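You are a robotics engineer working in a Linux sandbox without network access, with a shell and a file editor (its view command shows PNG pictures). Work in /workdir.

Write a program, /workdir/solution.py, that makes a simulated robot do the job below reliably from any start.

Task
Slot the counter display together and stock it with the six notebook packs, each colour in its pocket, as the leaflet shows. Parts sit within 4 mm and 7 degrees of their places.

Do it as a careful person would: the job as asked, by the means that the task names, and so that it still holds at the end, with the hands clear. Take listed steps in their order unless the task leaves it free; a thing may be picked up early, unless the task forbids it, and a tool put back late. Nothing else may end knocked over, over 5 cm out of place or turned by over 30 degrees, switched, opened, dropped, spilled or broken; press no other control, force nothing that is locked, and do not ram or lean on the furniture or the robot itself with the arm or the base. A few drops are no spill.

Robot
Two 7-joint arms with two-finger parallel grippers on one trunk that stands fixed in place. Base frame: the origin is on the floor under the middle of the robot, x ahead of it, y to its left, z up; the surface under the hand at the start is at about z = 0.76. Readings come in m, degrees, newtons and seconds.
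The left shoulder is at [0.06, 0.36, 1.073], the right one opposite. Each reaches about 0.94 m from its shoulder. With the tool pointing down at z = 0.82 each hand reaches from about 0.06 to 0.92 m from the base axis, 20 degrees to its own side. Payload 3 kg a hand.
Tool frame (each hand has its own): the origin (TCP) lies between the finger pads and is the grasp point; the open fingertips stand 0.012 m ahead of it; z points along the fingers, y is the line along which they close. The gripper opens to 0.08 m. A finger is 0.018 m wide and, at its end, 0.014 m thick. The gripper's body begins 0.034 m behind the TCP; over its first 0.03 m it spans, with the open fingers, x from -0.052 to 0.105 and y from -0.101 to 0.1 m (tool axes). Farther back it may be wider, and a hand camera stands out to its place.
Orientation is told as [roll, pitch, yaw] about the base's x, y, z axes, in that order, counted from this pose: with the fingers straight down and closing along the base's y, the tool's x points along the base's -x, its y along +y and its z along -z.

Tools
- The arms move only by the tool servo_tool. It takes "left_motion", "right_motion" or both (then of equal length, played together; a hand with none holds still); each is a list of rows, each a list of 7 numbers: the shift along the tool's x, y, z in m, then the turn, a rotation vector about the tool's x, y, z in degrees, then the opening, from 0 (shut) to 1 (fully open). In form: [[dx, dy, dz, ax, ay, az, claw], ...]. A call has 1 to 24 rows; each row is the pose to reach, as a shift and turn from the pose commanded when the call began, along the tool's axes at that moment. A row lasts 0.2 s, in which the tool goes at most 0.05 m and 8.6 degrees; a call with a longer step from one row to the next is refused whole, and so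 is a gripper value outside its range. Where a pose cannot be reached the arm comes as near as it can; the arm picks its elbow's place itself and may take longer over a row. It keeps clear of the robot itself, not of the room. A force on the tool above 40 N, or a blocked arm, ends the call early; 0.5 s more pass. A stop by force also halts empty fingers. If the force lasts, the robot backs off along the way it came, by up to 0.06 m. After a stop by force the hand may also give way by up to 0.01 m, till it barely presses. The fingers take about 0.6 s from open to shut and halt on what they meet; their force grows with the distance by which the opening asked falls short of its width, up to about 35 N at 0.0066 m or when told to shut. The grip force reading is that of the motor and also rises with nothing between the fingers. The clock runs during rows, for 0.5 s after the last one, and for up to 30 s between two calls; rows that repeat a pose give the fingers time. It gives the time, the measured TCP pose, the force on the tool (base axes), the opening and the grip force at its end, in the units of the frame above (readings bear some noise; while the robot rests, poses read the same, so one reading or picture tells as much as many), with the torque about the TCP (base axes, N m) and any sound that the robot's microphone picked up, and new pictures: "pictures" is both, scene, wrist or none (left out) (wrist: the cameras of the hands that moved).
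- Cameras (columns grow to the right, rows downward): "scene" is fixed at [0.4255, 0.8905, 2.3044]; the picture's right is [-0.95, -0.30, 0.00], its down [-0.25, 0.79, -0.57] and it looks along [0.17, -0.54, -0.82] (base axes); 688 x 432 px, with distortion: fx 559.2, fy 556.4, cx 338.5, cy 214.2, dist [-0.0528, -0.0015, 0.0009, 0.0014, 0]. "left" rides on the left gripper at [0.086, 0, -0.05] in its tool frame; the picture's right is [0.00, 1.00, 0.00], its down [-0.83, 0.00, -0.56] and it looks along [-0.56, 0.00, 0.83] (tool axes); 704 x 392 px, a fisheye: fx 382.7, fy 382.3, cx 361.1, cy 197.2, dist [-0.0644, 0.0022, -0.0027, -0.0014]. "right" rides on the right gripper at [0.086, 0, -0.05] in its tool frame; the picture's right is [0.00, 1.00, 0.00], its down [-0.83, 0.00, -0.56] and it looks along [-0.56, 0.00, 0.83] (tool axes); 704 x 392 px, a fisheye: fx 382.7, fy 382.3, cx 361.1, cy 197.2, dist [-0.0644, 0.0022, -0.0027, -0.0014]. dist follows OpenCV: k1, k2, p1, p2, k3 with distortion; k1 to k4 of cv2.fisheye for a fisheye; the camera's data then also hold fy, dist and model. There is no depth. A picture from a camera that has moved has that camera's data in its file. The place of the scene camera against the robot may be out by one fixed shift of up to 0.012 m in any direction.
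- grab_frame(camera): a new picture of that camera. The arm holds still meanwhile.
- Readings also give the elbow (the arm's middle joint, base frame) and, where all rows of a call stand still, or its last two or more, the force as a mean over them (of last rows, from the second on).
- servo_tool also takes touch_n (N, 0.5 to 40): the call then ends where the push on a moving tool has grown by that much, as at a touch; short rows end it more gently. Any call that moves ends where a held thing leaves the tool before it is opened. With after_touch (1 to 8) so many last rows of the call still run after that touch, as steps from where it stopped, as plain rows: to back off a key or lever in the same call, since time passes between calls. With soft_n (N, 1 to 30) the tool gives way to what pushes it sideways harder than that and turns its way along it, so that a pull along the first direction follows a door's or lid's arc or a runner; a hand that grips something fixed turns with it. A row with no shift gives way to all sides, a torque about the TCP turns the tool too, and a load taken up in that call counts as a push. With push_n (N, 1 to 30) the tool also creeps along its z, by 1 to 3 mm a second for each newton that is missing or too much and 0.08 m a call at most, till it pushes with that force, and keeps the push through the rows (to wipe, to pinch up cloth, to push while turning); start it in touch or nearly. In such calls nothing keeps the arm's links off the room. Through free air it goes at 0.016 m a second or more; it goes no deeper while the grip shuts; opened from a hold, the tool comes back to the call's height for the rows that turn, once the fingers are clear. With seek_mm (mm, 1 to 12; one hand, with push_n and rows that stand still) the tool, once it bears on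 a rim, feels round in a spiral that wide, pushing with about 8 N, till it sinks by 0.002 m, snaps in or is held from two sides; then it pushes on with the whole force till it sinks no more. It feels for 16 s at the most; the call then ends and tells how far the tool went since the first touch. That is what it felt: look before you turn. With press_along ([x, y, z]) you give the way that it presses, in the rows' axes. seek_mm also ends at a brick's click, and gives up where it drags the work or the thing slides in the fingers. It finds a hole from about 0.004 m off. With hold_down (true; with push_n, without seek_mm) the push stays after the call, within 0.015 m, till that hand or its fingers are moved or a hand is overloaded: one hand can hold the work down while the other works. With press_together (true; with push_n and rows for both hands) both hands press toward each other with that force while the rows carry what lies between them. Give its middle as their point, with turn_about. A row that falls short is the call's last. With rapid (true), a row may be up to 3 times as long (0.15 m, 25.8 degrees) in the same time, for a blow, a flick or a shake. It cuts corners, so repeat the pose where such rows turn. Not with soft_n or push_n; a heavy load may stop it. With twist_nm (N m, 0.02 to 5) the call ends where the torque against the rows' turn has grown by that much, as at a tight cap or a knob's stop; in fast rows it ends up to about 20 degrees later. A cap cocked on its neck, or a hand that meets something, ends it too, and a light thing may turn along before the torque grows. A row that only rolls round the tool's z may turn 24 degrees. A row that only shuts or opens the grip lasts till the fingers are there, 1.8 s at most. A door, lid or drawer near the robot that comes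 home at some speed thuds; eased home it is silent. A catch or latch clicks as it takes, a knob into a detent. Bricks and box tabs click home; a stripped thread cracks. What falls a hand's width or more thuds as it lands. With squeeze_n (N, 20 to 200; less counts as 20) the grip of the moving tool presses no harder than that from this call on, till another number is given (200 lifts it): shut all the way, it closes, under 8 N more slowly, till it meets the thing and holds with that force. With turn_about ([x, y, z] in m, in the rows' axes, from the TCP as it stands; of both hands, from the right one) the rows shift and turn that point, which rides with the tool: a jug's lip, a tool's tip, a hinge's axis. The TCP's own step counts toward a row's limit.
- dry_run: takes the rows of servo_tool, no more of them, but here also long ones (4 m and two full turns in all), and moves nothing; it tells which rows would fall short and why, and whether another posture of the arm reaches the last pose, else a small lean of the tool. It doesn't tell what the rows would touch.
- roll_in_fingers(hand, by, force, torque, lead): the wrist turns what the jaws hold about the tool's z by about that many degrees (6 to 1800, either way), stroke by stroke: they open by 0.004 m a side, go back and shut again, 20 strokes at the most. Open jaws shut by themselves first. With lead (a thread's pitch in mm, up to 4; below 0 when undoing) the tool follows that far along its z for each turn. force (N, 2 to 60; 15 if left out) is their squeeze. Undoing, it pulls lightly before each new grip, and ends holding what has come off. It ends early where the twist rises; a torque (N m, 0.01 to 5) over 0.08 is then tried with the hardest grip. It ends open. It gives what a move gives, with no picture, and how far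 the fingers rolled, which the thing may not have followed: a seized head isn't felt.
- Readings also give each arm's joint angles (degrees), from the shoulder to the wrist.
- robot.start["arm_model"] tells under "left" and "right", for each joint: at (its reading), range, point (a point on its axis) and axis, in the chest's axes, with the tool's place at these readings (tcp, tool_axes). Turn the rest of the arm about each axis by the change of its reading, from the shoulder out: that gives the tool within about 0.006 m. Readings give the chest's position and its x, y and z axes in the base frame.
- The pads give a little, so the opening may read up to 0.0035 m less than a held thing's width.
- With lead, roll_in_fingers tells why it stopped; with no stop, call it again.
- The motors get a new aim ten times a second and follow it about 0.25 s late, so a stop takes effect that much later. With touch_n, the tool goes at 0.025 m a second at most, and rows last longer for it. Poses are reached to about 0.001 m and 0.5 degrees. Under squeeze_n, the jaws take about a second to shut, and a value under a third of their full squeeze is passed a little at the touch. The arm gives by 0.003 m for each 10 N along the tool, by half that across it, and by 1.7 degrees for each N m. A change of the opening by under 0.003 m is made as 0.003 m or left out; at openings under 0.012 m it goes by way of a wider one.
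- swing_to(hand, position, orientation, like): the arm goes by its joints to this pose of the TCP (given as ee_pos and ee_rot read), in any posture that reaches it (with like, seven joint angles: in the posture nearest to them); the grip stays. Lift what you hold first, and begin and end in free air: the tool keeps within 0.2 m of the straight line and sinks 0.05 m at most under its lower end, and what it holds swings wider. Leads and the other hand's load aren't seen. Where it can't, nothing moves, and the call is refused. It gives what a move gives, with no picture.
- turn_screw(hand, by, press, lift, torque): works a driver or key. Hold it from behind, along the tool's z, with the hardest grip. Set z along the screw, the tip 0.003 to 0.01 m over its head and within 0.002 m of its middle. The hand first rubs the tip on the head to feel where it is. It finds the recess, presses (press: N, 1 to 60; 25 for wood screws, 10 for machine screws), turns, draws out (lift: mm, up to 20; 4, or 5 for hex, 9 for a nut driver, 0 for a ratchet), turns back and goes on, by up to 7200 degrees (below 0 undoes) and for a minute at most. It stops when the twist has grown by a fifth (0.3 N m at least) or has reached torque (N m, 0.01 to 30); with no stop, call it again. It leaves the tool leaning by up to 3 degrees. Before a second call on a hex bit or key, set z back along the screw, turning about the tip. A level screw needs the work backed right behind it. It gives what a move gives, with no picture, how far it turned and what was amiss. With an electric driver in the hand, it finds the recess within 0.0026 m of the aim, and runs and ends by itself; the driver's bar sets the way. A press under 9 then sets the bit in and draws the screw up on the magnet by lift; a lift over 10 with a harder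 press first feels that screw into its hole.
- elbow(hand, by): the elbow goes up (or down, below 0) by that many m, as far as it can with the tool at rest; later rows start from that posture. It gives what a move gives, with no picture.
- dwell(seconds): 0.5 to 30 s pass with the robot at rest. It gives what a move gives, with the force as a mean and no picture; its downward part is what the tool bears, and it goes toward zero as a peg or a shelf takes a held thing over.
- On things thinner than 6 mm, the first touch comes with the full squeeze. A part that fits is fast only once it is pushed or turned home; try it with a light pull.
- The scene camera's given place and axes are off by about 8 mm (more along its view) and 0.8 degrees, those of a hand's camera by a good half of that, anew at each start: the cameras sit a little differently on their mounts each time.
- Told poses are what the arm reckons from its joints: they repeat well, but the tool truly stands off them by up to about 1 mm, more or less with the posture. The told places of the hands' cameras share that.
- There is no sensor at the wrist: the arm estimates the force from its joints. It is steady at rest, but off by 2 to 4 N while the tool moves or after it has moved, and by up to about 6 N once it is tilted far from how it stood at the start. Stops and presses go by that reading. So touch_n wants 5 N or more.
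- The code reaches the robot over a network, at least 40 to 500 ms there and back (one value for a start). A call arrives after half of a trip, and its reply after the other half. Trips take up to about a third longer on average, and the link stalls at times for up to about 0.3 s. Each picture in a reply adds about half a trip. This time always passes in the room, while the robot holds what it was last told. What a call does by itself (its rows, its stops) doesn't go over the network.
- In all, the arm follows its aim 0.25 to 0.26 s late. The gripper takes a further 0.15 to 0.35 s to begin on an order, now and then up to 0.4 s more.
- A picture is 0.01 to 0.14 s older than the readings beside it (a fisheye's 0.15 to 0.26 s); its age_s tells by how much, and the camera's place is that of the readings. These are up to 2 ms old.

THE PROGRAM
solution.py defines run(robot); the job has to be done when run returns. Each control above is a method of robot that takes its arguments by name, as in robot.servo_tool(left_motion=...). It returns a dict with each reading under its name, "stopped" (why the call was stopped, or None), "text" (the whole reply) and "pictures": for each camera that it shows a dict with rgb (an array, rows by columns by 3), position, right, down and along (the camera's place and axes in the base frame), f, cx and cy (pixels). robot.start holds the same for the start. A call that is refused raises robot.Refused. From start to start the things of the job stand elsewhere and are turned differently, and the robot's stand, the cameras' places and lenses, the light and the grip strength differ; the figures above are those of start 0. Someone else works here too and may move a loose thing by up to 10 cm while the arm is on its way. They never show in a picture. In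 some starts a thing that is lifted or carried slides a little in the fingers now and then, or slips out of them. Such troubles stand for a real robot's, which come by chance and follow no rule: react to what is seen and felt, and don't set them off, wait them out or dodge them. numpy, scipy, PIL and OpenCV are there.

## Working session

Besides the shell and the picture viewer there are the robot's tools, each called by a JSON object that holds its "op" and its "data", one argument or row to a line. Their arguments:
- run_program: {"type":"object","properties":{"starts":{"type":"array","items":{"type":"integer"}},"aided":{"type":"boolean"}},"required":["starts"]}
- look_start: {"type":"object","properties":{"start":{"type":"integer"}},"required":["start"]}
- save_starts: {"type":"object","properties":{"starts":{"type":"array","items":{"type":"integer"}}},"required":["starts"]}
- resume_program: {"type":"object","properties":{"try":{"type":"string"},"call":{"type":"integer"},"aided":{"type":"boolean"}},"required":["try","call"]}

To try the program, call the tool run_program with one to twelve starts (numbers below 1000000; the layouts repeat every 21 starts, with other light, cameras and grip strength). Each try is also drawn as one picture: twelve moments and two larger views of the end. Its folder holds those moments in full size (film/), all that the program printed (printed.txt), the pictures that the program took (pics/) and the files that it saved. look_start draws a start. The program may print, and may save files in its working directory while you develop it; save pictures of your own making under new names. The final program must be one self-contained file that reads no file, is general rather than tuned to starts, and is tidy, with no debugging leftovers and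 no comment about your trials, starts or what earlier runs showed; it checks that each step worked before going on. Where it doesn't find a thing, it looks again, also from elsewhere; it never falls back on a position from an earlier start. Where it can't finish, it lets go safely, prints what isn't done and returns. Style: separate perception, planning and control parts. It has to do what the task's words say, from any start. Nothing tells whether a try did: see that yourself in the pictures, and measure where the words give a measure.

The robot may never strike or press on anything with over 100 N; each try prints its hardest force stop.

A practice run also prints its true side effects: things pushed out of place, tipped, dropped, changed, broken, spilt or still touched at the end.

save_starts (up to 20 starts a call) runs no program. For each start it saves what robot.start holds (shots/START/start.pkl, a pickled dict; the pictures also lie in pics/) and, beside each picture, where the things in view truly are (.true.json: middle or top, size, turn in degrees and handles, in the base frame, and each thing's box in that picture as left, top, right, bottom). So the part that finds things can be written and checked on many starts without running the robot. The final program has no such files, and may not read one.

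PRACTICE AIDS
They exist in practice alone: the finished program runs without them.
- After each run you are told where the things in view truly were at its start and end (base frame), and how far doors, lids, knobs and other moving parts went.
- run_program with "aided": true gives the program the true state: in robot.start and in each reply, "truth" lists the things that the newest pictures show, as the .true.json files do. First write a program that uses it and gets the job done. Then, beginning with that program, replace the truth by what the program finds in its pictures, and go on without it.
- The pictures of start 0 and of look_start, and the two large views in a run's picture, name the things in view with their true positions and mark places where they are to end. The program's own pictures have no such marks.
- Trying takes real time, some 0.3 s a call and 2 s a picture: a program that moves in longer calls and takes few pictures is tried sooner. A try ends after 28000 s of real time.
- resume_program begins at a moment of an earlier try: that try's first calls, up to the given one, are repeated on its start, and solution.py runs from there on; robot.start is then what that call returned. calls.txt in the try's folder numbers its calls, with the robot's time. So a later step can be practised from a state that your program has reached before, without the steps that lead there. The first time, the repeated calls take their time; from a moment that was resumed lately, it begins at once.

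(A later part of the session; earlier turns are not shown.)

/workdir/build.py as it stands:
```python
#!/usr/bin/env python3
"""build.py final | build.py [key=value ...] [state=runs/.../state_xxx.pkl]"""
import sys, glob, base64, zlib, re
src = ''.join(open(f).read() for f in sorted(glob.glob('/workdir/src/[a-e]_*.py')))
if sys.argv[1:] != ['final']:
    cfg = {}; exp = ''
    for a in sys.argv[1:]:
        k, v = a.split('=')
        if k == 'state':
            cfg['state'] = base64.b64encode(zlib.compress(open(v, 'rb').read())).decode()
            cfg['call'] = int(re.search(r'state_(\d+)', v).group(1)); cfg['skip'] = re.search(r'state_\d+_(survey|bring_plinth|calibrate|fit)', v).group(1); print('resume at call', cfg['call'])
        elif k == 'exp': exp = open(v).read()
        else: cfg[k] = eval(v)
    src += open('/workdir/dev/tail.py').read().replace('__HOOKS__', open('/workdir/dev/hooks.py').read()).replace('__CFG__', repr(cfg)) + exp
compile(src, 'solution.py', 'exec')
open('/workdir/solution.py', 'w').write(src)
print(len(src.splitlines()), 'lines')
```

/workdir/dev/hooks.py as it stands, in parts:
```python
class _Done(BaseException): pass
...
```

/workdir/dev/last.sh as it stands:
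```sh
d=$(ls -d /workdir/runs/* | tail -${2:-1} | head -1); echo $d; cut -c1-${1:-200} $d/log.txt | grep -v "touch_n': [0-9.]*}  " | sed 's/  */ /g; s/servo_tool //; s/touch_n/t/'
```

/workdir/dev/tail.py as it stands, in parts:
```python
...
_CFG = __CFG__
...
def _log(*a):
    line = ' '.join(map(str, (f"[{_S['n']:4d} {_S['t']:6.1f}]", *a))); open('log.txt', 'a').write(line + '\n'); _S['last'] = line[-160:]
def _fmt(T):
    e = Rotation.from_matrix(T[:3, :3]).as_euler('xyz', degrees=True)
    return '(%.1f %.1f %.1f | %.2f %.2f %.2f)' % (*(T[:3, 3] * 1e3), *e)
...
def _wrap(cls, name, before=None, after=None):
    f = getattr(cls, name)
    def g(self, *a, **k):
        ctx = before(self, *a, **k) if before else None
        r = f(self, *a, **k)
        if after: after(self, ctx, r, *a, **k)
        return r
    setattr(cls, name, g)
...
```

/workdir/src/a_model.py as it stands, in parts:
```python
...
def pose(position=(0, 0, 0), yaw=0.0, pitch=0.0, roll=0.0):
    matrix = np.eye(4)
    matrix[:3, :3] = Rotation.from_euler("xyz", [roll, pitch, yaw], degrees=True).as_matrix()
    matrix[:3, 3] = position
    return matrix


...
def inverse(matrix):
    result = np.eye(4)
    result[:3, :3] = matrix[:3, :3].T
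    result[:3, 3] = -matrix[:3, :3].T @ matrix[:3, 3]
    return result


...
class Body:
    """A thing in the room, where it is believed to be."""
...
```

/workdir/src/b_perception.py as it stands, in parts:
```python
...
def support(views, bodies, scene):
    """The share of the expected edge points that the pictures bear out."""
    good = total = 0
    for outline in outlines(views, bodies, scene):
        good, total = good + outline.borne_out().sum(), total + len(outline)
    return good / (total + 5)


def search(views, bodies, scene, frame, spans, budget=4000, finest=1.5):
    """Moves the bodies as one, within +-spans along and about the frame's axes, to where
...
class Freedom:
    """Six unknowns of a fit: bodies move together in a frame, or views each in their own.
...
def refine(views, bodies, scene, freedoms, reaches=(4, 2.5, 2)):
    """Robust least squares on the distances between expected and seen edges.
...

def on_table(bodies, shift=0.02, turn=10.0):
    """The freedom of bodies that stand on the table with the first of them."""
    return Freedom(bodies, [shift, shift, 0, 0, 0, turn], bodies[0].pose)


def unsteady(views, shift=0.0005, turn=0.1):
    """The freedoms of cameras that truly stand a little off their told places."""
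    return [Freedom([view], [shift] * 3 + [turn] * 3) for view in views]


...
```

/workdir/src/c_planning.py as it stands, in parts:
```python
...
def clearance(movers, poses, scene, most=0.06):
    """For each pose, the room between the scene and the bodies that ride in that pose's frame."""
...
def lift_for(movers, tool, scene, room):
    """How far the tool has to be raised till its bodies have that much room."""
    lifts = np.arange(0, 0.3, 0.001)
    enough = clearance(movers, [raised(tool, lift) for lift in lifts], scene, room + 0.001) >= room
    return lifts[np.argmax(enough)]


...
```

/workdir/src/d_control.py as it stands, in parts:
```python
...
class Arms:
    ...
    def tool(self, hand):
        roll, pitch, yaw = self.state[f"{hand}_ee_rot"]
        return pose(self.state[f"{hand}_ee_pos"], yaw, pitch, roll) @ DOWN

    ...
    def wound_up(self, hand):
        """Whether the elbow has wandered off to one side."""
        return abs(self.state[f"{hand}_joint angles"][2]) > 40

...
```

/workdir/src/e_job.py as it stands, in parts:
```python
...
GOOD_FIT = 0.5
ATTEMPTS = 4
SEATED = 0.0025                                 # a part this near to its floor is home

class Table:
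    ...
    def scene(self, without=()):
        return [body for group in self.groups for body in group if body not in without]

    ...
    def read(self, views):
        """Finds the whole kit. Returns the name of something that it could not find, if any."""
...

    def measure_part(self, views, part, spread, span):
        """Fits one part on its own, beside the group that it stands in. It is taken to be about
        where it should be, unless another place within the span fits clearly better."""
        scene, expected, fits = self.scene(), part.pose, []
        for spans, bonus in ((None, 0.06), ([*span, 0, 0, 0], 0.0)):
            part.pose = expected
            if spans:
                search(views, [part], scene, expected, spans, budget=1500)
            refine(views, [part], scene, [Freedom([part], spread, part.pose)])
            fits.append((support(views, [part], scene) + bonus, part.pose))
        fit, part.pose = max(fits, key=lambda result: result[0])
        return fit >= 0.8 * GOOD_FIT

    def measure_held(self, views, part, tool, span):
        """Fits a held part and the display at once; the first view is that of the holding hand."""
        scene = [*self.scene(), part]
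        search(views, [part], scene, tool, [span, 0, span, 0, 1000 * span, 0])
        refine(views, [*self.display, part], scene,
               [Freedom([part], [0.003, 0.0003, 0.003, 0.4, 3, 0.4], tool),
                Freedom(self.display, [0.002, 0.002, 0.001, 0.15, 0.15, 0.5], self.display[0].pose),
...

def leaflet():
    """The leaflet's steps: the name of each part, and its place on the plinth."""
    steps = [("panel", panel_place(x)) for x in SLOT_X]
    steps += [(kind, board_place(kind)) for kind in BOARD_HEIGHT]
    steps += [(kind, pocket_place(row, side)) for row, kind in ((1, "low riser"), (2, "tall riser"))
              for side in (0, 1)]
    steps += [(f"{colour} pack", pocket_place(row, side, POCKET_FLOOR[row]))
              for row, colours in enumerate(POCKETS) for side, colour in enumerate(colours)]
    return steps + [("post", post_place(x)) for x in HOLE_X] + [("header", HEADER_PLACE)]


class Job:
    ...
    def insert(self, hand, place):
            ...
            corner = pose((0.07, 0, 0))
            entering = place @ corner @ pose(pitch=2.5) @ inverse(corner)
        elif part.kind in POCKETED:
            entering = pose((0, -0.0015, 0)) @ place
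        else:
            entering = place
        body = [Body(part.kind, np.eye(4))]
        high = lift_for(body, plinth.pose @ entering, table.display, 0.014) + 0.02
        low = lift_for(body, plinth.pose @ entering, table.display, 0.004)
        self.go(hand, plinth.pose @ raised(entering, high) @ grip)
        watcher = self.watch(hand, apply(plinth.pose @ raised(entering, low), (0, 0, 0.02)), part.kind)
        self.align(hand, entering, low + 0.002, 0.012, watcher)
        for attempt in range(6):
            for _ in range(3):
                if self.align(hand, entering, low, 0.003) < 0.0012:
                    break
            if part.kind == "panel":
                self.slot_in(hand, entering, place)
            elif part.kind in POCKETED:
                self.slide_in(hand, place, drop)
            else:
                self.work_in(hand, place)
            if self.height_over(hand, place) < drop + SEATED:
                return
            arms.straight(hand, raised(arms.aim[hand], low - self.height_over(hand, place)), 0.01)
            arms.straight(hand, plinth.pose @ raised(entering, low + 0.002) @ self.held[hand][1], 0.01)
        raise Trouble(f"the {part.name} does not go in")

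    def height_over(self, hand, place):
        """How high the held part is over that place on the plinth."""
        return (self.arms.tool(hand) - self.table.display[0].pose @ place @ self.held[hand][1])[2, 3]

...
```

```bash
cd /workdir && bash dev/last.sh 200
```

```text
/workdir/runs/024_start0
[ 834 1473.3] ===== fit post
[ 837 1478.9] part post True (0.53 -0.19 0.00 | -0.01 -0.00 -0.07) sup 0.75
[ 845 1490.9] close_on post right (0.0 0.0 241.5 | 0.00 18.00 0.00) True w 0.0135
[ 852 1504.9] held True moved (0.84 0.14 4.58 | -0.13 0.35 -0.10) disp (0.39 0.12 0.23 | -0.01 0.00 0.08) rel (-57.6 75.7 65.4 | 0.05 0.34 89.76) sup 0.94 0.72
[ 858 1511.6] confirm plinth True (-0.66 -0.75 -0.23 | 0.01 -0.00 -0.20) sup 0.52
[ 858 1511.6] held True moved (0.26 0.60 6.03 | 0.10 -0.29 0.11) disp (1.34 -0.25 0.05 | -0.09 -0.09 -0.02) rel (-56.7 75.0 39.3 | 0.33 -0.43 90.15) sup 0.88 0.77
[ 864 1517.9] held True moved (0.83 0.27 4.61 | 0.07 -0.43 0.00) disp (0.29 0.10 -0.12 | 0.01 -0.09 -0.09) rel (-55.3 74.6 34.9 | 0.50 -0.16 89.38) sup 0.85 0.78
[ 869 1528.1] . {'t': 8} STOP row 9 (right hand): touch r [ 0.6099 -0.0024 1.0121] F[-0.1, -0.1, 1.8] w0.0135
[ 869 1528.1] lower 25.6 left 21.5
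[ 870 1533.3] . {'push_n': 7, 'press_along': [-0.3156490369471024, 0.0016561002188435932, 0.9488745664240514]} r [ 0.6098 -0.0023 1.012 ] F[0.1, -0.4, 7.4] w0.0135
[ 874 1535.2] held True moved (-1.44 -0.36 2.43 | -0.08 0.60 -0.12) disp (0.48 -0.51 -0.89 | -0.23 0.01 0.09) rel (-54.2 73.3 36.2 | -0.24 0.50 89.73) sup 0.69 0.87
[ 879 1543.8] . {'t': 8} STOP row 7 (right hand): touch r [ 0.6098 -0.0004 1.012 ] F[1.1, -0.5, 1.5] w0.0135
[ 879 1543.8] lower 27.4 left 24.8
[ 880 1548.9] . {'push_n': 7, 'press_along': [-0.30901699437494745, 0.00497969752095733, 0.9510434794477451]} r [ 0.6103 -0.0003 1.0119] F[-1.3, -0.9, 8.0] w0.0135
[ 884 1550.9] confirm plinth True (0.05 -1.68 0.89 | 0.23 -0.01 -0.61) sup 0.54
[ 884 1550.9] held True moved (-0.48 0.37 6.13 | 0.06 -0.46 0.00) disp (0.29 0.32 -0.03 | 0.06 -0.06 -0.20) rel (-57.6 74.8 36.9 | 0.27 -0.28 91.12) sup 0.43 0.85
[ 891 1558.2] confirm plinth True (-1.08 2.55 0.02 | -0.06 0.06 0.71) sup 0.55
[ 891 1558.2] held True moved (0.87 0.29 -0.76 | 0.10 0.23 0.08) disp (0.66 -0.05 -0.78 | -0.05 -0.03 -0.10) rel (-54.3 74.2 34.2 | 0.43 0.05 89.57) sup 0.84 0.81
[ 897 1567.2] . {'t': 8} STOP row 4 (right hand): the force on the tool passed its limit a r [ 0.6111 -0.0019 1.008 ] F[-0.8, 0.6, 0.0] w0.0135
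[ 897 1567.2] lower 29.6 left 25.9
[ 898 1572.4] . {'push_n': 7, 'press_along': [-0.3023698907504445, -0.0033272563535095053, 0.9531848606292079]} r [ 0.6116 -0.002 1.0079] F[-0.6, 0.5, 6.3] w0.0135
[ 903 1575.5] confirm plinth True (-1.13 0.10 0.78 | 0.05 0.03 0.23) sup 0.51
[ 903 1575.5] held True moved (-0.02 -1.71 2.71 | -0.36 -0.12 0.09) disp (0.19 -0.47 -0.88 | -0.27 0.01 -0.20) rel (-53.4 74.1 37.1 | -0.07 -0.29 90.37) sup 0.55 0.83
[ 910 1583.2] confirm plinth True (0.50 -2.21 0.87 | 0.27 -0.01 -0.50) sup 0.56
[ 910 1583.2] held True moved (-3.01 -0.09 -0.65 | -0.04 0.41 -0.13) disp (0.06 0.39 0.53 | 0.13 -0.07 -0.00) rel (-56.5 73.7 30.8 | -0.03 1.22 90.25) sup 0.46 0.71
[ 916 1589.6] confirm plinth True (1.11 2.26 -0.54 | -0.13 0.07 0.68) sup 0.52
[ 916 1589.6] held True moved (2.63 0.52 3.53 | 0.12 -0.11 -0.04) disp (0.22 0.51 -0.74 | 0.09 0.05 -0.25) rel (-56.1 74.3 35.5 | 0.46 0.17 89.32) sup 0.83 0.79
[ 922 1598.3] . {'t': 8} STOP row 2 (right hand): the force on the tool passed its limit a r [ 0.6088 -0.0045 1.004 ] F[0.6, 0.2, 1.3] w0.0135
[ 922 1598.3] lower 30.7 left 27.2
[ 923 1603.5] . {'push_n': 7, 'press_along': [-0.29237170472273677, -0.01668981927897412, 0.9561591061167364]} r [ 0.6099 -0.0051 1.0039] F[-0.7, -1.0, 6.6] w0.0135
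[ 928 1606.8] confirm plinth True (-0.64 -0.71 0.74 | -0.09 -0.05 0.18) sup 0.51
[ 928 1606.8] held True moved (-4.69 -1.18 -2.01 | -0.23 1.10 0.03) disp (0.31 -0.12 0.32 | -0.10 -0.05 0.01) rel (-54.5 73.6 28.8 | -0.05 0.29 90.18) sup 0.60 0.79
[ 934 1616.5] . {'t': 8} STOP row 7 (right hand): touch r [ 0.6103 -0.0017 1.0042] F[0.4, 0.0, 1.7] w0.0135
[ 934 1616.5] lower 26.8 left 24.6
[ 935 1621.6] . {'push_n': 7, 'press_along': [-0.28568836740497355, -0.008362835964963084, 0.9582860844779622]} r [ 0.6115 -0.0019 1.0038] F[-0.6, 0.1, 7.8] w0.0135
[ 939 1623.6] held True moved (-1.78 0.32 2.32 | 0.09 0.29 -0.07) disp (0.42 0.01 -0.29 | -0.05 0.00 0.07) rel (-56.0 74.1 34.7 | 0.08 0.03 89.40) sup 0.64 0.86
[ 944 1631.9] . {'t': 8} STOP row 6 (right hand): touch r [ 0.6118 -0.004 1.0039] F[0.6, 3.6, 1.8] w0.0135
[ 944 1631.9] lower 27.1 left 27.1
[ 945 1637.0] . {'push_n': 7, 'press_along': [-0.2940403252323039, -0.01000885811078383, 0.9557406080608893]} r [ 0.6117 -0.0045 1.0038] F[0.2, 1.4, 7.8] w0.0135
[ 948 1640.1] RECOVER Trouble('the post does not go in')
[ 948 1640.1] ===== fit post
[ 953 1643.8] confirm plinth True (-2.70 0.22 0.29 | 0.05 -0.00 -0.33) sup 0.53
[ 953 1643.8] held True moved (-1.43 0.19 3.89 | 0.09 1.06 -0.08) disp (0.87 -0.32 -0.52 | -0.13 0.04 0.07) rel (-53.5 72.5 65.1 | 0.03 1.01 90.30) sup 0.89 0.69
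[ 960 1651.8] confirm plinth True (0.66 -3.11 0.52 | 0.13 -0.04 -1.01) sup 0.51
[ 960 1651.8] held True moved (-3.75 -0.50 -1.57 | -0.11 -0.36 0.00) disp (0.58 -1.14 -0.20 | -0.30 -0.07 -0.01) rel (-57.6 75.9 33.9 | 0.33 -0.92 90.84) sup 0.48 0.84
[ 967 1659.5] confirm plinth True (-0.04 1.85 0.21 | 0.31 0.07 0.52) sup 0.51
[ 967 1659.5] held True moved (-0.53 2.98 3.14 | 0.65 0.11 -0.18) disp (0.53 -1.38 -0.30 | -0.37 -0.04 0.01) rel (-58.0 75.5 37.1 | 1.26 -0.87 88.94) sup 0.54 0.76
[ 974 1667.2] held True moved (1.62 -0.37 2.69 | -0.13 -0.36 0.02) disp (-0.09 -0.81 -0.49 | -0.17 -0.07 -0.20) rel (-54.6 75.4 29.2 | -0.01 -0.73 90.82) sup 0.44 0.82
[ 980 1676.5] . {'t': 8} STOP row 5 (right hand): touch r [ 0.6084 -0.0042 0.9926] F[2.8, 2.2, 2.4] w0.0135
[ 980 1676.5] lower 24.4 left 24.4
[ 981 1681.7] . {'push_n': 7, 'press_along': [-0.2722802470405743, -0.0, 0.9622179935292853]} r [ 0.6074 -0.0058 0.9927] F[0.6, 1.9, 8.3] w0.0138
[ 986 1684.9] confirm plinth True (-0.03 1.16 0.50 | 0.17 0.07 0.25) sup 0.53
[ 986 1684.9] held True moved (3.22 0.54 -1.27 | 0.13 -0.92 -0.00) disp (0.32 -0.68 0.10 | -0.19 -0.14 -0.01) rel (-54.8 75.9 31.5 | 0.09 -0.57 89.81) sup 0.56 0.83
[ 992 1691.7] held True moved (0.97 -0.54 -2.50 | -0.13 -0.40 0.06) disp (0.77 -0.56 -0.21 | -0.08 -0.08 -0.10) rel (-55.3 75.5 28.2 | 0.08 -0.66 90.23) sup 0.37 0.82
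[ 997 1700.6] . {'t': 8} STOP row 8 (right hand): touch r [ 0.6094 -0.0053 0.9928] F[1.3, 1.2, 0.1] w0.0135
[ 997 1700.6] lower 26.2 left 20.5
[ 998 1705.8] . {'push_n': 7, 'press_along': [-0.2907021935982524, -0.0016699538891325671, 0.9568121267475512]} r [ 0.6108 -0.006 0.9927] F[0.2, 2.8, 8.4] w0.0138
[1002 1707.7] confirm plinth True (-2.25 -0.74 0.21 | 0.08 0.08 -0.70) sup 0.51
[1002 1707.7] held True moved (1.44 2.84 4.72 | 0.75 -0.62 -0.10) disp (0.24 -0.08 -0.13 | -0.02 -0.07 -0.00) rel (-55.7 75.6 37.0 | 0.52 -0.62 90.62) sup 0.56 0.84
[1007 1716.3] . {'t': 8} STOP row 7 (right hand): touch r [ 0.6094 -0.0047 0.9926] F[-0.6, 4.3, 2.2] w0.0138
[1007 1716.3] lower 26.7 left 24.8
[1008 1721.5] . {'push_n': 7, 'press_along': [-0.30403306092549026, 0.009976065367550496, 0.952609246220117]} r [ 0.6095 -0.0052 0.9925] F[0.6, 2.3, 6.3] w0.0138
[1012 1723.5] confirm plinth True (0.59 2.15 0.13 | 0.02 0.07 1.23) sup 0.51
[1012 1723.5] held True moved (2.83 0.86 -3.32 | 0.23 -0.49 0.01) disp (0.18 0.35 0.43 | 0.12 -0.08 0.01) rel (-55.1 74.8 27.9 | 0.20 -0.16 88.67) sup 0.41 0.81
[1017 1732.2] . {'t': 8} STOP row 8 (right hand): touch r [ 0.6108 -0.0031 0.9925] F[0.8, 1.9, 1.6] w0.0138
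[1017 1732.2] lower 26.8 left 20.6
[1018 1737.3] . {'push_n': 7, 'press_along': [-0.31067642963073183, 0.013271272060181725, 0.9504230791651713]} r [ 0.6112 -0.0029 0.9927] F[0.1, 1.9, 6.3] w0.0138
[1022 1739.2] confirm plinth True (0.58 2.61 -0.44 | -0.12 0.09 0.58) sup 0.54
[1022 1739.2] held True moved (3.22 -1.24 3.35 | -0.29 -0.34 0.05) disp (0.01 -0.11 0.78 | -0.07 -0.07 -0.07) rel (-54.1 74.2 35.2 | -0.30 -0.40 89.58) sup 0.57 0.84
[1027 1748.0] . {'t': 8} STOP row 7 (right hand): touch r [ 0.6117 -0.0014 0.9927] F[-2.3, 1.7, 1.2] w0.0135
[1027 1748.0] lower 26.6 left 24.1
[1028 1753.1] . {'push_n': 7, 'press_along': [-0.3222656952305111, 0.01652130764109285, 0.9465050808481821]} r [ 0.6118 -0.0011 0.9927] F[0.6, 1.4, 7.6] w0.0138
[1032 1755.1] confirm plinth True (0.50 -3.25 -0.78 | 0.07 0.07 -0.51) sup 0.49
[1032 1755.1] held True moved (-1.86 -0.00 5.72 | 0.05 -0.32 0.08) disp (0.28 0.74 0.24 | 0.26 -0.08 -0.01) rel (-56.8 74.7 36.9 | 0.24 0.01 90.31) sup 0.53 0.78
[1039 1762.9] confirm plinth True (-1.16 -0.10 -0.24 | -0.26 0.08 -0.03) sup 0.51
[1039 1762.9] held True moved (-0.28 1.89 2.13 | 0.49 0.30 -0.14) disp (0.74 0.33 0.46 | 0.13 -0.07 -0.09) rel (-56.4 74.7 36.1 | 0.91 -0.21 90.03) sup 0.59 0.77
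[1042 1768.1] . {} STOP row 2 (right hand): the force on the tool passed its limit a r [ 0.6122 -0.0032 0.9898] F[0.0, 2.2, 1.1] w0.0138
[1046 1770.4] confirm plinth True (-2.73 2.01 -0.47 | -0.13 0.07 0.78) sup 0.51
[1046 1770.4] held True moved (-1.60 -0.05 -4.54 | 0.11 0.60 0.08) disp (0.23 0.02 0.30 | -0.01 -0.06 0.15) rel (-53.1 74.1 29.4 | 1.77 -0.75 89.33) sup 0.56 0.82
[1052 1780.2] . {'t': 8} STOP row 7 (right hand): touch r [0.613 0.0009 0.9899] F[-0.3, 1.6, 2.8] w0.0135
[1052 1780.2] lower 26.1 left 24.9
[1053 1785.4] . {'push_n': 7, 'press_along': [-0.3106764296307319, 0.02819823170120746, 0.9500973717471415]} r [0.613 0.0011 0.9899] F[-0.8, 0.5, 9.2] w0.0135
[1057 1789.8] RECOVER Trouble('the post does not go in')
[1057 1789.8] ===== fit post
[1062 1793.4] confirm plinth True (1.46 -2.99 -0.31 | 0.01 0.06 -0.86) sup 0.50
[1062 1793.4] held True moved (-0.53 -1.96 6.23 | -0.48 -0.18 0.08) disp (-0.93 1.10 0.55 | 0.34 -0.05 -0.07) rel (-55.0 74.2 66.0 | -0.33 0.41 90.67) sup 0.27 0.73
[1064 1797.6] . {} STOP row 2 (right hand): the force on the tool passed its limit a r [ 0.6146 -0.0017 1.007 ] F[1.0, -1.0, 6.6] w0.0135
[1064 1797.6] TRAVEL FAIL right (612.4 -0.1 1021.3 | -1.61 18.23 -1.40) -> (611.2 -1.5 988.0 | -1.15 17.99 -2.16) at (614.6 -1.7 1007.0 | -1.50 17.20 -2.30) q [43.3, 34.6, -17.9, 75.5, 17.4, 88.7, 25.
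[1064 1797.6] RECOVER Trouble('the right hand was stopped in row 2 (right hand): the force on the tool passed its limit at 54 N (the readings are from after the stop); the commanded pose is now the me
[1064 1797.6] ===== fit post
[1068 1800.1] confirm plinth True (2.64 -1.35 -0.54 | -0.34 0.05 -0.12) sup 0.50
[1068 1800.1] held True moved (-6.45 -2.22 0.22 | -0.62 2.88 0.02) disp (0.87 0.68 -0.74 | 0.29 -0.03 -0.07) rel (-57.4 68.0 62.2 | -0.60 2.84 90.13) sup 0.54 0.76
[1070 1804.2] . {} STOP row 2 (right hand): the force on the tool passed its limit a r [ 0.6116 -0.0031 1.0078] F[1.3, 0.0, 1.8] w0.0135
[1070 1804.2] TRAVEL FAIL right (611.0 -1.2 1015.8 | -1.13 17.99 -2.17) -> (607.5 -5.1 986.6 | -0.48 15.16 -2.16) at (611.6 -3.1 1007.8 | -0.10 15.80 -2.00) q [43.2, 33.8, -17.3, 77.7, 17.3, 86.7, 25.
[1070 1804.2] EXC Traceback (most recent call last):
 File "solution.py", line 2026, in run
 File "solution.py", line 1905, in run
 File "solution.py", line 1898, in work
 File "solution.py", line 1892, in persist
 File "solution.py", line 1863, in fit
 File "solution.py", line 1783, in insert
 File "solution.py", line 1764, in align
 File "solution.py", line 1221, in settle
 File "solution.py", line 1206, in straight
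 File "solution.py", line 1992, in _trav
 File "solution.py", line 1199, in travel
<run_path>.Trouble: the right hand was stopped in row 2 (right hand): the force on the tool passed its limit at 62 N (the readings are from after the stop); the commanded pose is now the measured one
[1070 1804.2] end; cpu 30
```

```bash
cd /workdir && ls runs/024_start0 | grep held | head -5
```

```text
o0852_002_held_post.jpg
o0858_003_held_post.jpg
o0864_004_held_post.jpg
o0874_005_held_post.jpg
o0884_006_held_post.jpg
```

```bash
cd /workdir && cp runs/024_start0/o0864_*held* v/a.jpg
```

```text
(no output)
```

View /workdir/v/a.jpg

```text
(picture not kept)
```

```bash
cd /workdir && ls runs/024_start0/pics | head -20 | tr '\n' ' '; python -c "
import cv2,glob,numpy as np
fs=sorted(glob.glob('runs/024_start0/pics/*left.png'))[:3]
ims=[cv2.convertScaleAbs(cv2.resize(cv2.imread(f)[::-1,::-1][105:185,315:385],None,fx=6,fy=6,interpolation=cv2.INTER_CUBIC),alpha=2.2) for f in fs]
cv2.imwrite('v/a.png',np.hstack(ims))"
```

```text
1005_right.json 1005_right.png 1006_left.json 1006_left.png 1016_right.json 1016_right.png 1017_left.json 1017_left.png 1030_left.json 1030_left.png 1031_right.json 1031_right.png 1037_right.json 1037_right.png 1038_left.json 1038_left.png 1045_right.json 1045_right.png 1046_left.json 1046_left.png 
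```

View /workdir/v/a.png

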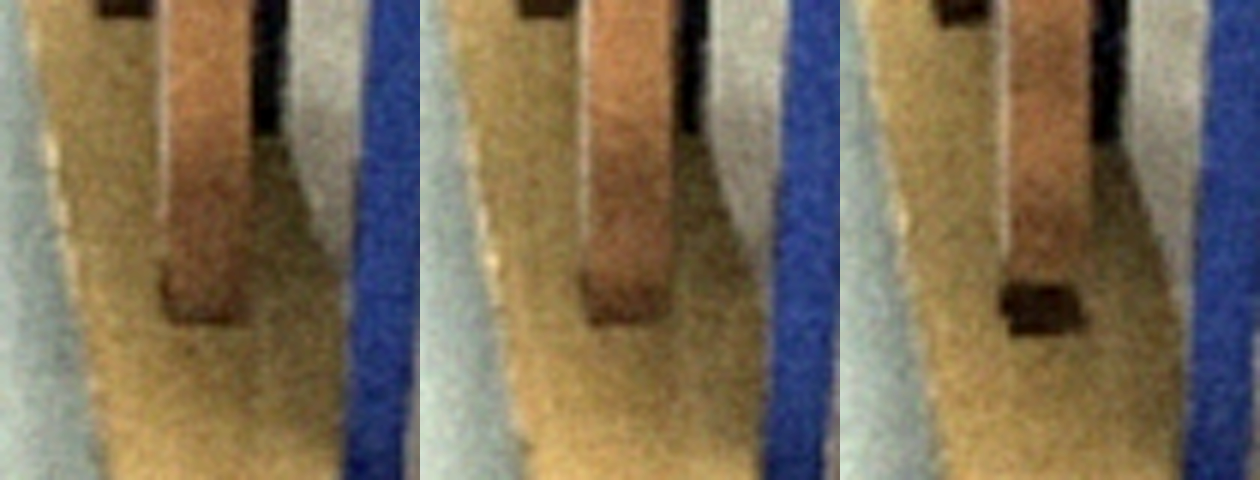

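```bash
cd /workdir && ls runs/023_start0/pics | tail -6; ls runs/024_start0/pics | grep "^8[45]" | tr '\n' ' '; python -c "
import cv2,glob,numpy as np
a=cv2.imread(sorted(glob.glob('runs/024_start0/pics/85*left.png'))[0])[::-1,::-1]
b=cv2.imread(sorted(glob.glob('runs/023_start0/pics/8[45]*right.png'))[-1])[::-1,::-1]
c=cv2.imread(sorted(glob.glob('runs/023_start0/pics/8[45]*right.png'))[-2])[::-1,::-1]
A=cv2.convertScaleAbs(cv2.resize(a[100:170,315:385],None,fx=5.6,fy=5.6,interpolation=cv2.INTER_CUBIC),alpha=2.2)
cv2.imwrite('v/a.png',np.vstack([np.hstack([A,b]),np.hstack([A*0,c])]))"
```

```text
911_right.json
911_right.png
923_right.json
923_right.png
925_right.json
925_right.pngTraceback (most recent call last):
  File "<string>", line 3, in <module>
    a=cv2.imread(sorted(glob.glob('runs/024_start0/pics/85*left.png'))[0])[::-1,::-1]
                 ~~~~~~~~~~~~~~~~~~~~~~~~~~~~~~~~~~~~~~~~~~~~~~~~~~~~~^^^
IndexError: list index out of range
```

View /workdir/v/a.png

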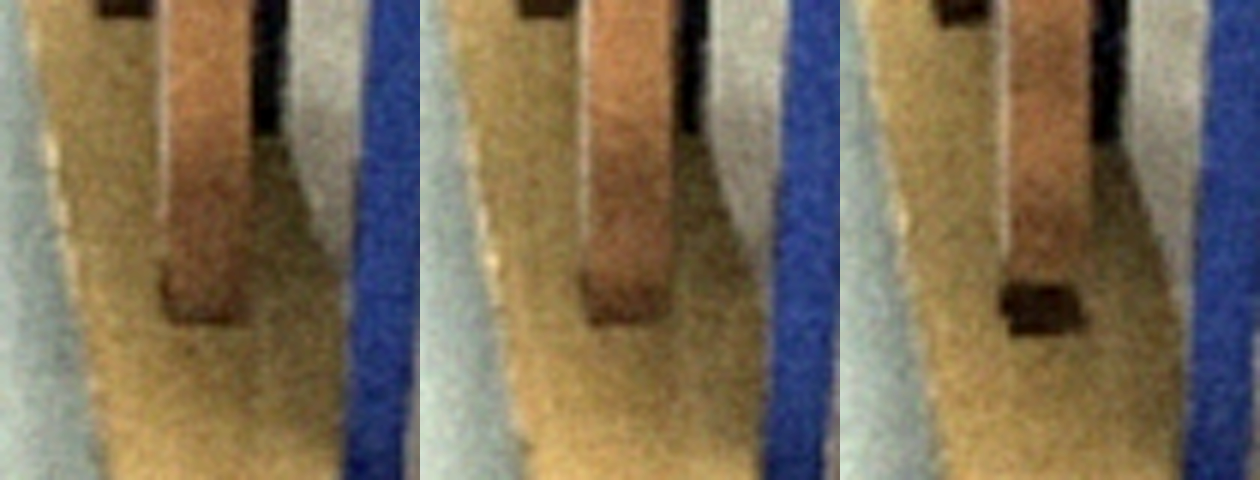

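```bash
cd /workdir && python -c "
import cv2,glob,numpy as np,os
def L(p): return sorted(glob.glob(p),key=lambda f:int(os.path.basename(f).split('_')[0]))
fa=L('runs/024_start0/pics/*left.png'); fb=L('runs/023_start0/pics/*right.png'); print(fa[:4],fb[-3:])
As=[cv2.convertScaleAbs(cv2.resize(cv2.imread(f)[::-1,::-1][100:170,315:385],None,fx=5.6,fy=5.6,interpolation=cv2.INTER_CUBIC),alpha=2.2) for f in fa[:2]]
b=cv2.imread(fb[-1])[::-1,::-1]; c=cv2.imread(fb[-2])[::-1,::-1]
cv2.imwrite('v/a.png',np.vstack([np.hstack([As[0],b]),np.hstack([As[1],c])]))"
```

```text
['runs/024_start0/pics/910_left.png', 'runs/024_start0/pics/928_left.png', 'runs/024_start0/pics/935_left.png', 'runs/024_start0/pics/941_left.png'] ['runs/023_start0/pics/911_right.png', 'runs/023_start0/pics/923_right.png', 'runs/023_start0/pics/925_right.png']
```

View /workdir/v/a.png

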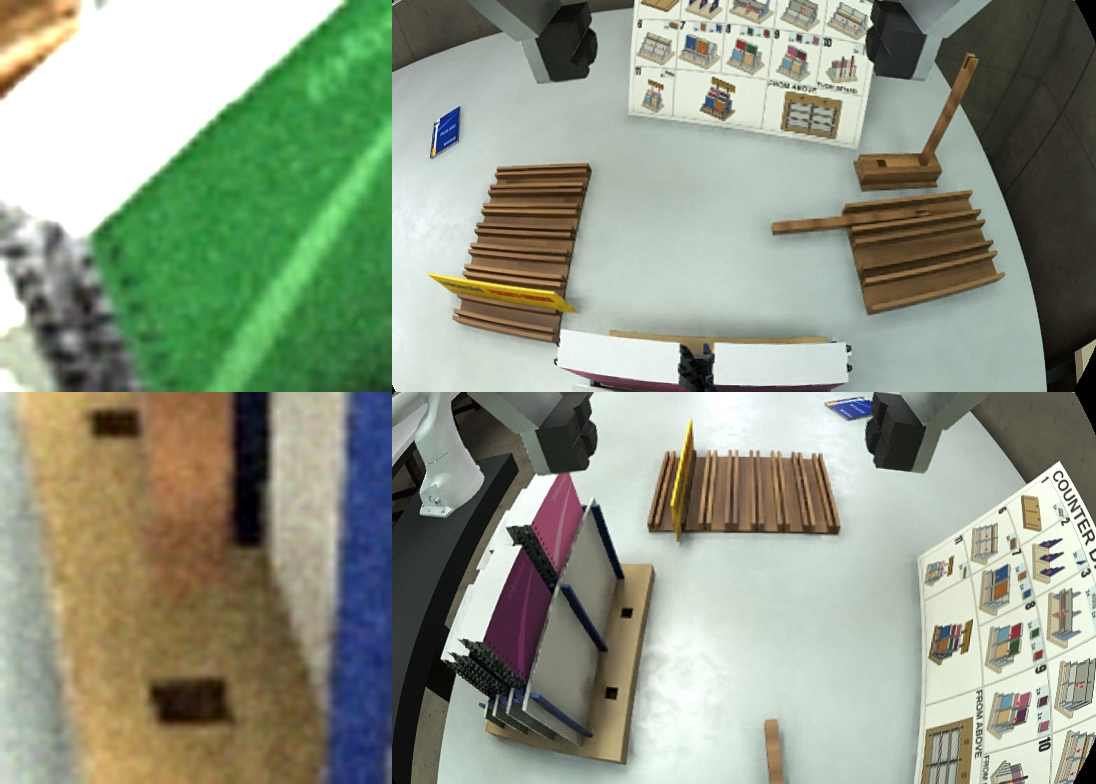

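```bash
cd /workdir && python -c "
import cv2,numpy as np
b=cv2.imread('runs/023_start0/pics/925_right.png')[::-1,::-1]; c=cv2.imread('runs/023_start0/pics/923_right.png')[::-1,::-1]
cv2.imwrite('v/a.png',np.hstack([cv2.resize(b[213:243,372:402],None,fx=14,fy=14,interpolation=cv2.INTER_CUBIC),cv2.resize(c[318:348,365:395],None,fx=14,fy=14,interpolation=cv2.INTER_CUBIC)]))"
```

```text
(no output)
```

View /workdir/v/a.png

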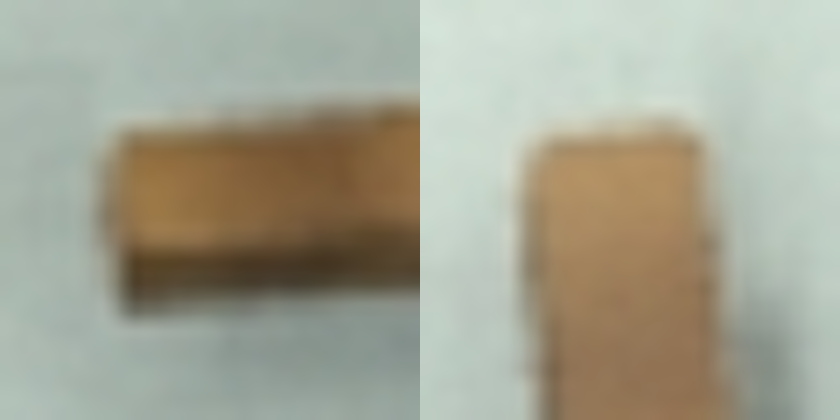

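```bash
cd /workdir && python - <<'EOF'
p='src/e_job.py'; s=open(p).read()
old=s[s.index("    def measure_part(self"):s.index("def leaflet():")]
new='''    def measure_part(self, views, part, spread, span):
        """Fits one part on its own, beside the group that it stands in."""
        fit = fit_near(views, part, [], self.scene(), part.pose, [*span, 0, 0, 0],
                       lambda: [Freedom([part], spread, part.pose)])
        return fit >= 0.8 * GOOD_FIT

    def measure_held(self, views, part, tool, span):
        """Fits a held part and the display at once; the first view is that of the holding hand.
        A post shows too little of its ends to tell how high it is held."""
        frame, ends = pose(tool[:3, 3] - part.pose[:3, 3]) @ part.pose, part.kind != "post"
        fit = fit_near(views, part, self.display, [*self.scene(), part], frame,
                       [span * ends, 0, span * ends, 0, 1000 * span, 0],
                       lambda: [Freedom([part], [0.001 + 0.002 * ends, 0.0003, 0.003 * ends, 0.4, 3, 0.4], frame),
                                Freedom(self.display, [0.002, 0.002, 0.001, 0.15, 0.15, 0.5], self.display[0].pose),
                                *unsteady(views[1:], 0.001, 0.3)])
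        return fit >= 0.8 * GOOD_FIT


'''
s=s.replace(old,new)
s=s.replace("SEATED = 0.0025                                 # a part this near to its floor is home","SEATED = 0.007                                  # a part this near to its floor is past all narrows")
s=s.replace("""            if self.height_over(hand, place) < drop + SEATED:""","""            if self.height_over(hand, place) < (drop + 0.003 if drop else SEATED):""")
s=s.replace("low = lift_for(body, plinth.pose @ entering, table.display, 0.004)","low = lift_for(body, plinth.pose @ entering, table.display, 0.004) + 0.003 * (part.kind == \"post\")")
open(p,'w').write(s)
p='src/b_perception.py'; s=open(p).read()
s=s.replace('''def on_table(bodies''','''def fit_near(views, part, beside, scene, frame, spans, freedoms):
    """Refines a part, with the bodies beside it, from where it should be and from the best place
    within the spans. The second has to fit clearly better. Returns the support of the chosen fit."""
    movable = [part, *beside, *views]
    start, fits = [thing.pose for thing in movable], []
    for searching in (False, True):
        for thing, place in zip(movable, start):
            thing.pose = place
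        if searching:
            search(views, [part], scene, frame, spans, budget=2500)
        refine(views, [part, *beside], scene, freedoms())
        fits.append((support(views, [part], scene) + 0.06 * (not searching), [thing.pose for thing in movable]))
    fit, places = max(fits, key=lambda result: result[0])
    for thing, place in zip(movable, places):
        thing.pose = place
    return fit


def on_table(bodies''')
open(p,'w').write(s)
p='src/d_control.py'; s=open(p).read()
s=s.replace('''        return abs(self.state[f"{hand}_joint angles"][2]) > 40''','''        return not -80 < self.state[f"{hand}_joint angles"][2] < 25''')
open(p,'w').write(s)
p='dev/hooks.py'; s=open(p).read()
s+='''def _fd(s, hand):
    part, grip = s.held[hand]; P = s.arms.tool(hand) @ inverse(grip)
    _log('SLIP', part.name, _fmt(P), 'room below', '%.3f' % clearance([Body(part.kind, np.eye(4))], P, s.table.scene(without=[part]), 0.3)[0])
    if 'riser' not in part.kind and _CFG.get('slipstop'):
        s.arms.robot.grab_frame(camera='scene'); raise _Done()
_wrap(Job, 'find_dropped', _fd)
'''
open(p,'w').write(s)
EOF
python build.py slipstop=1 why=1
```

```text
2049 lines
```

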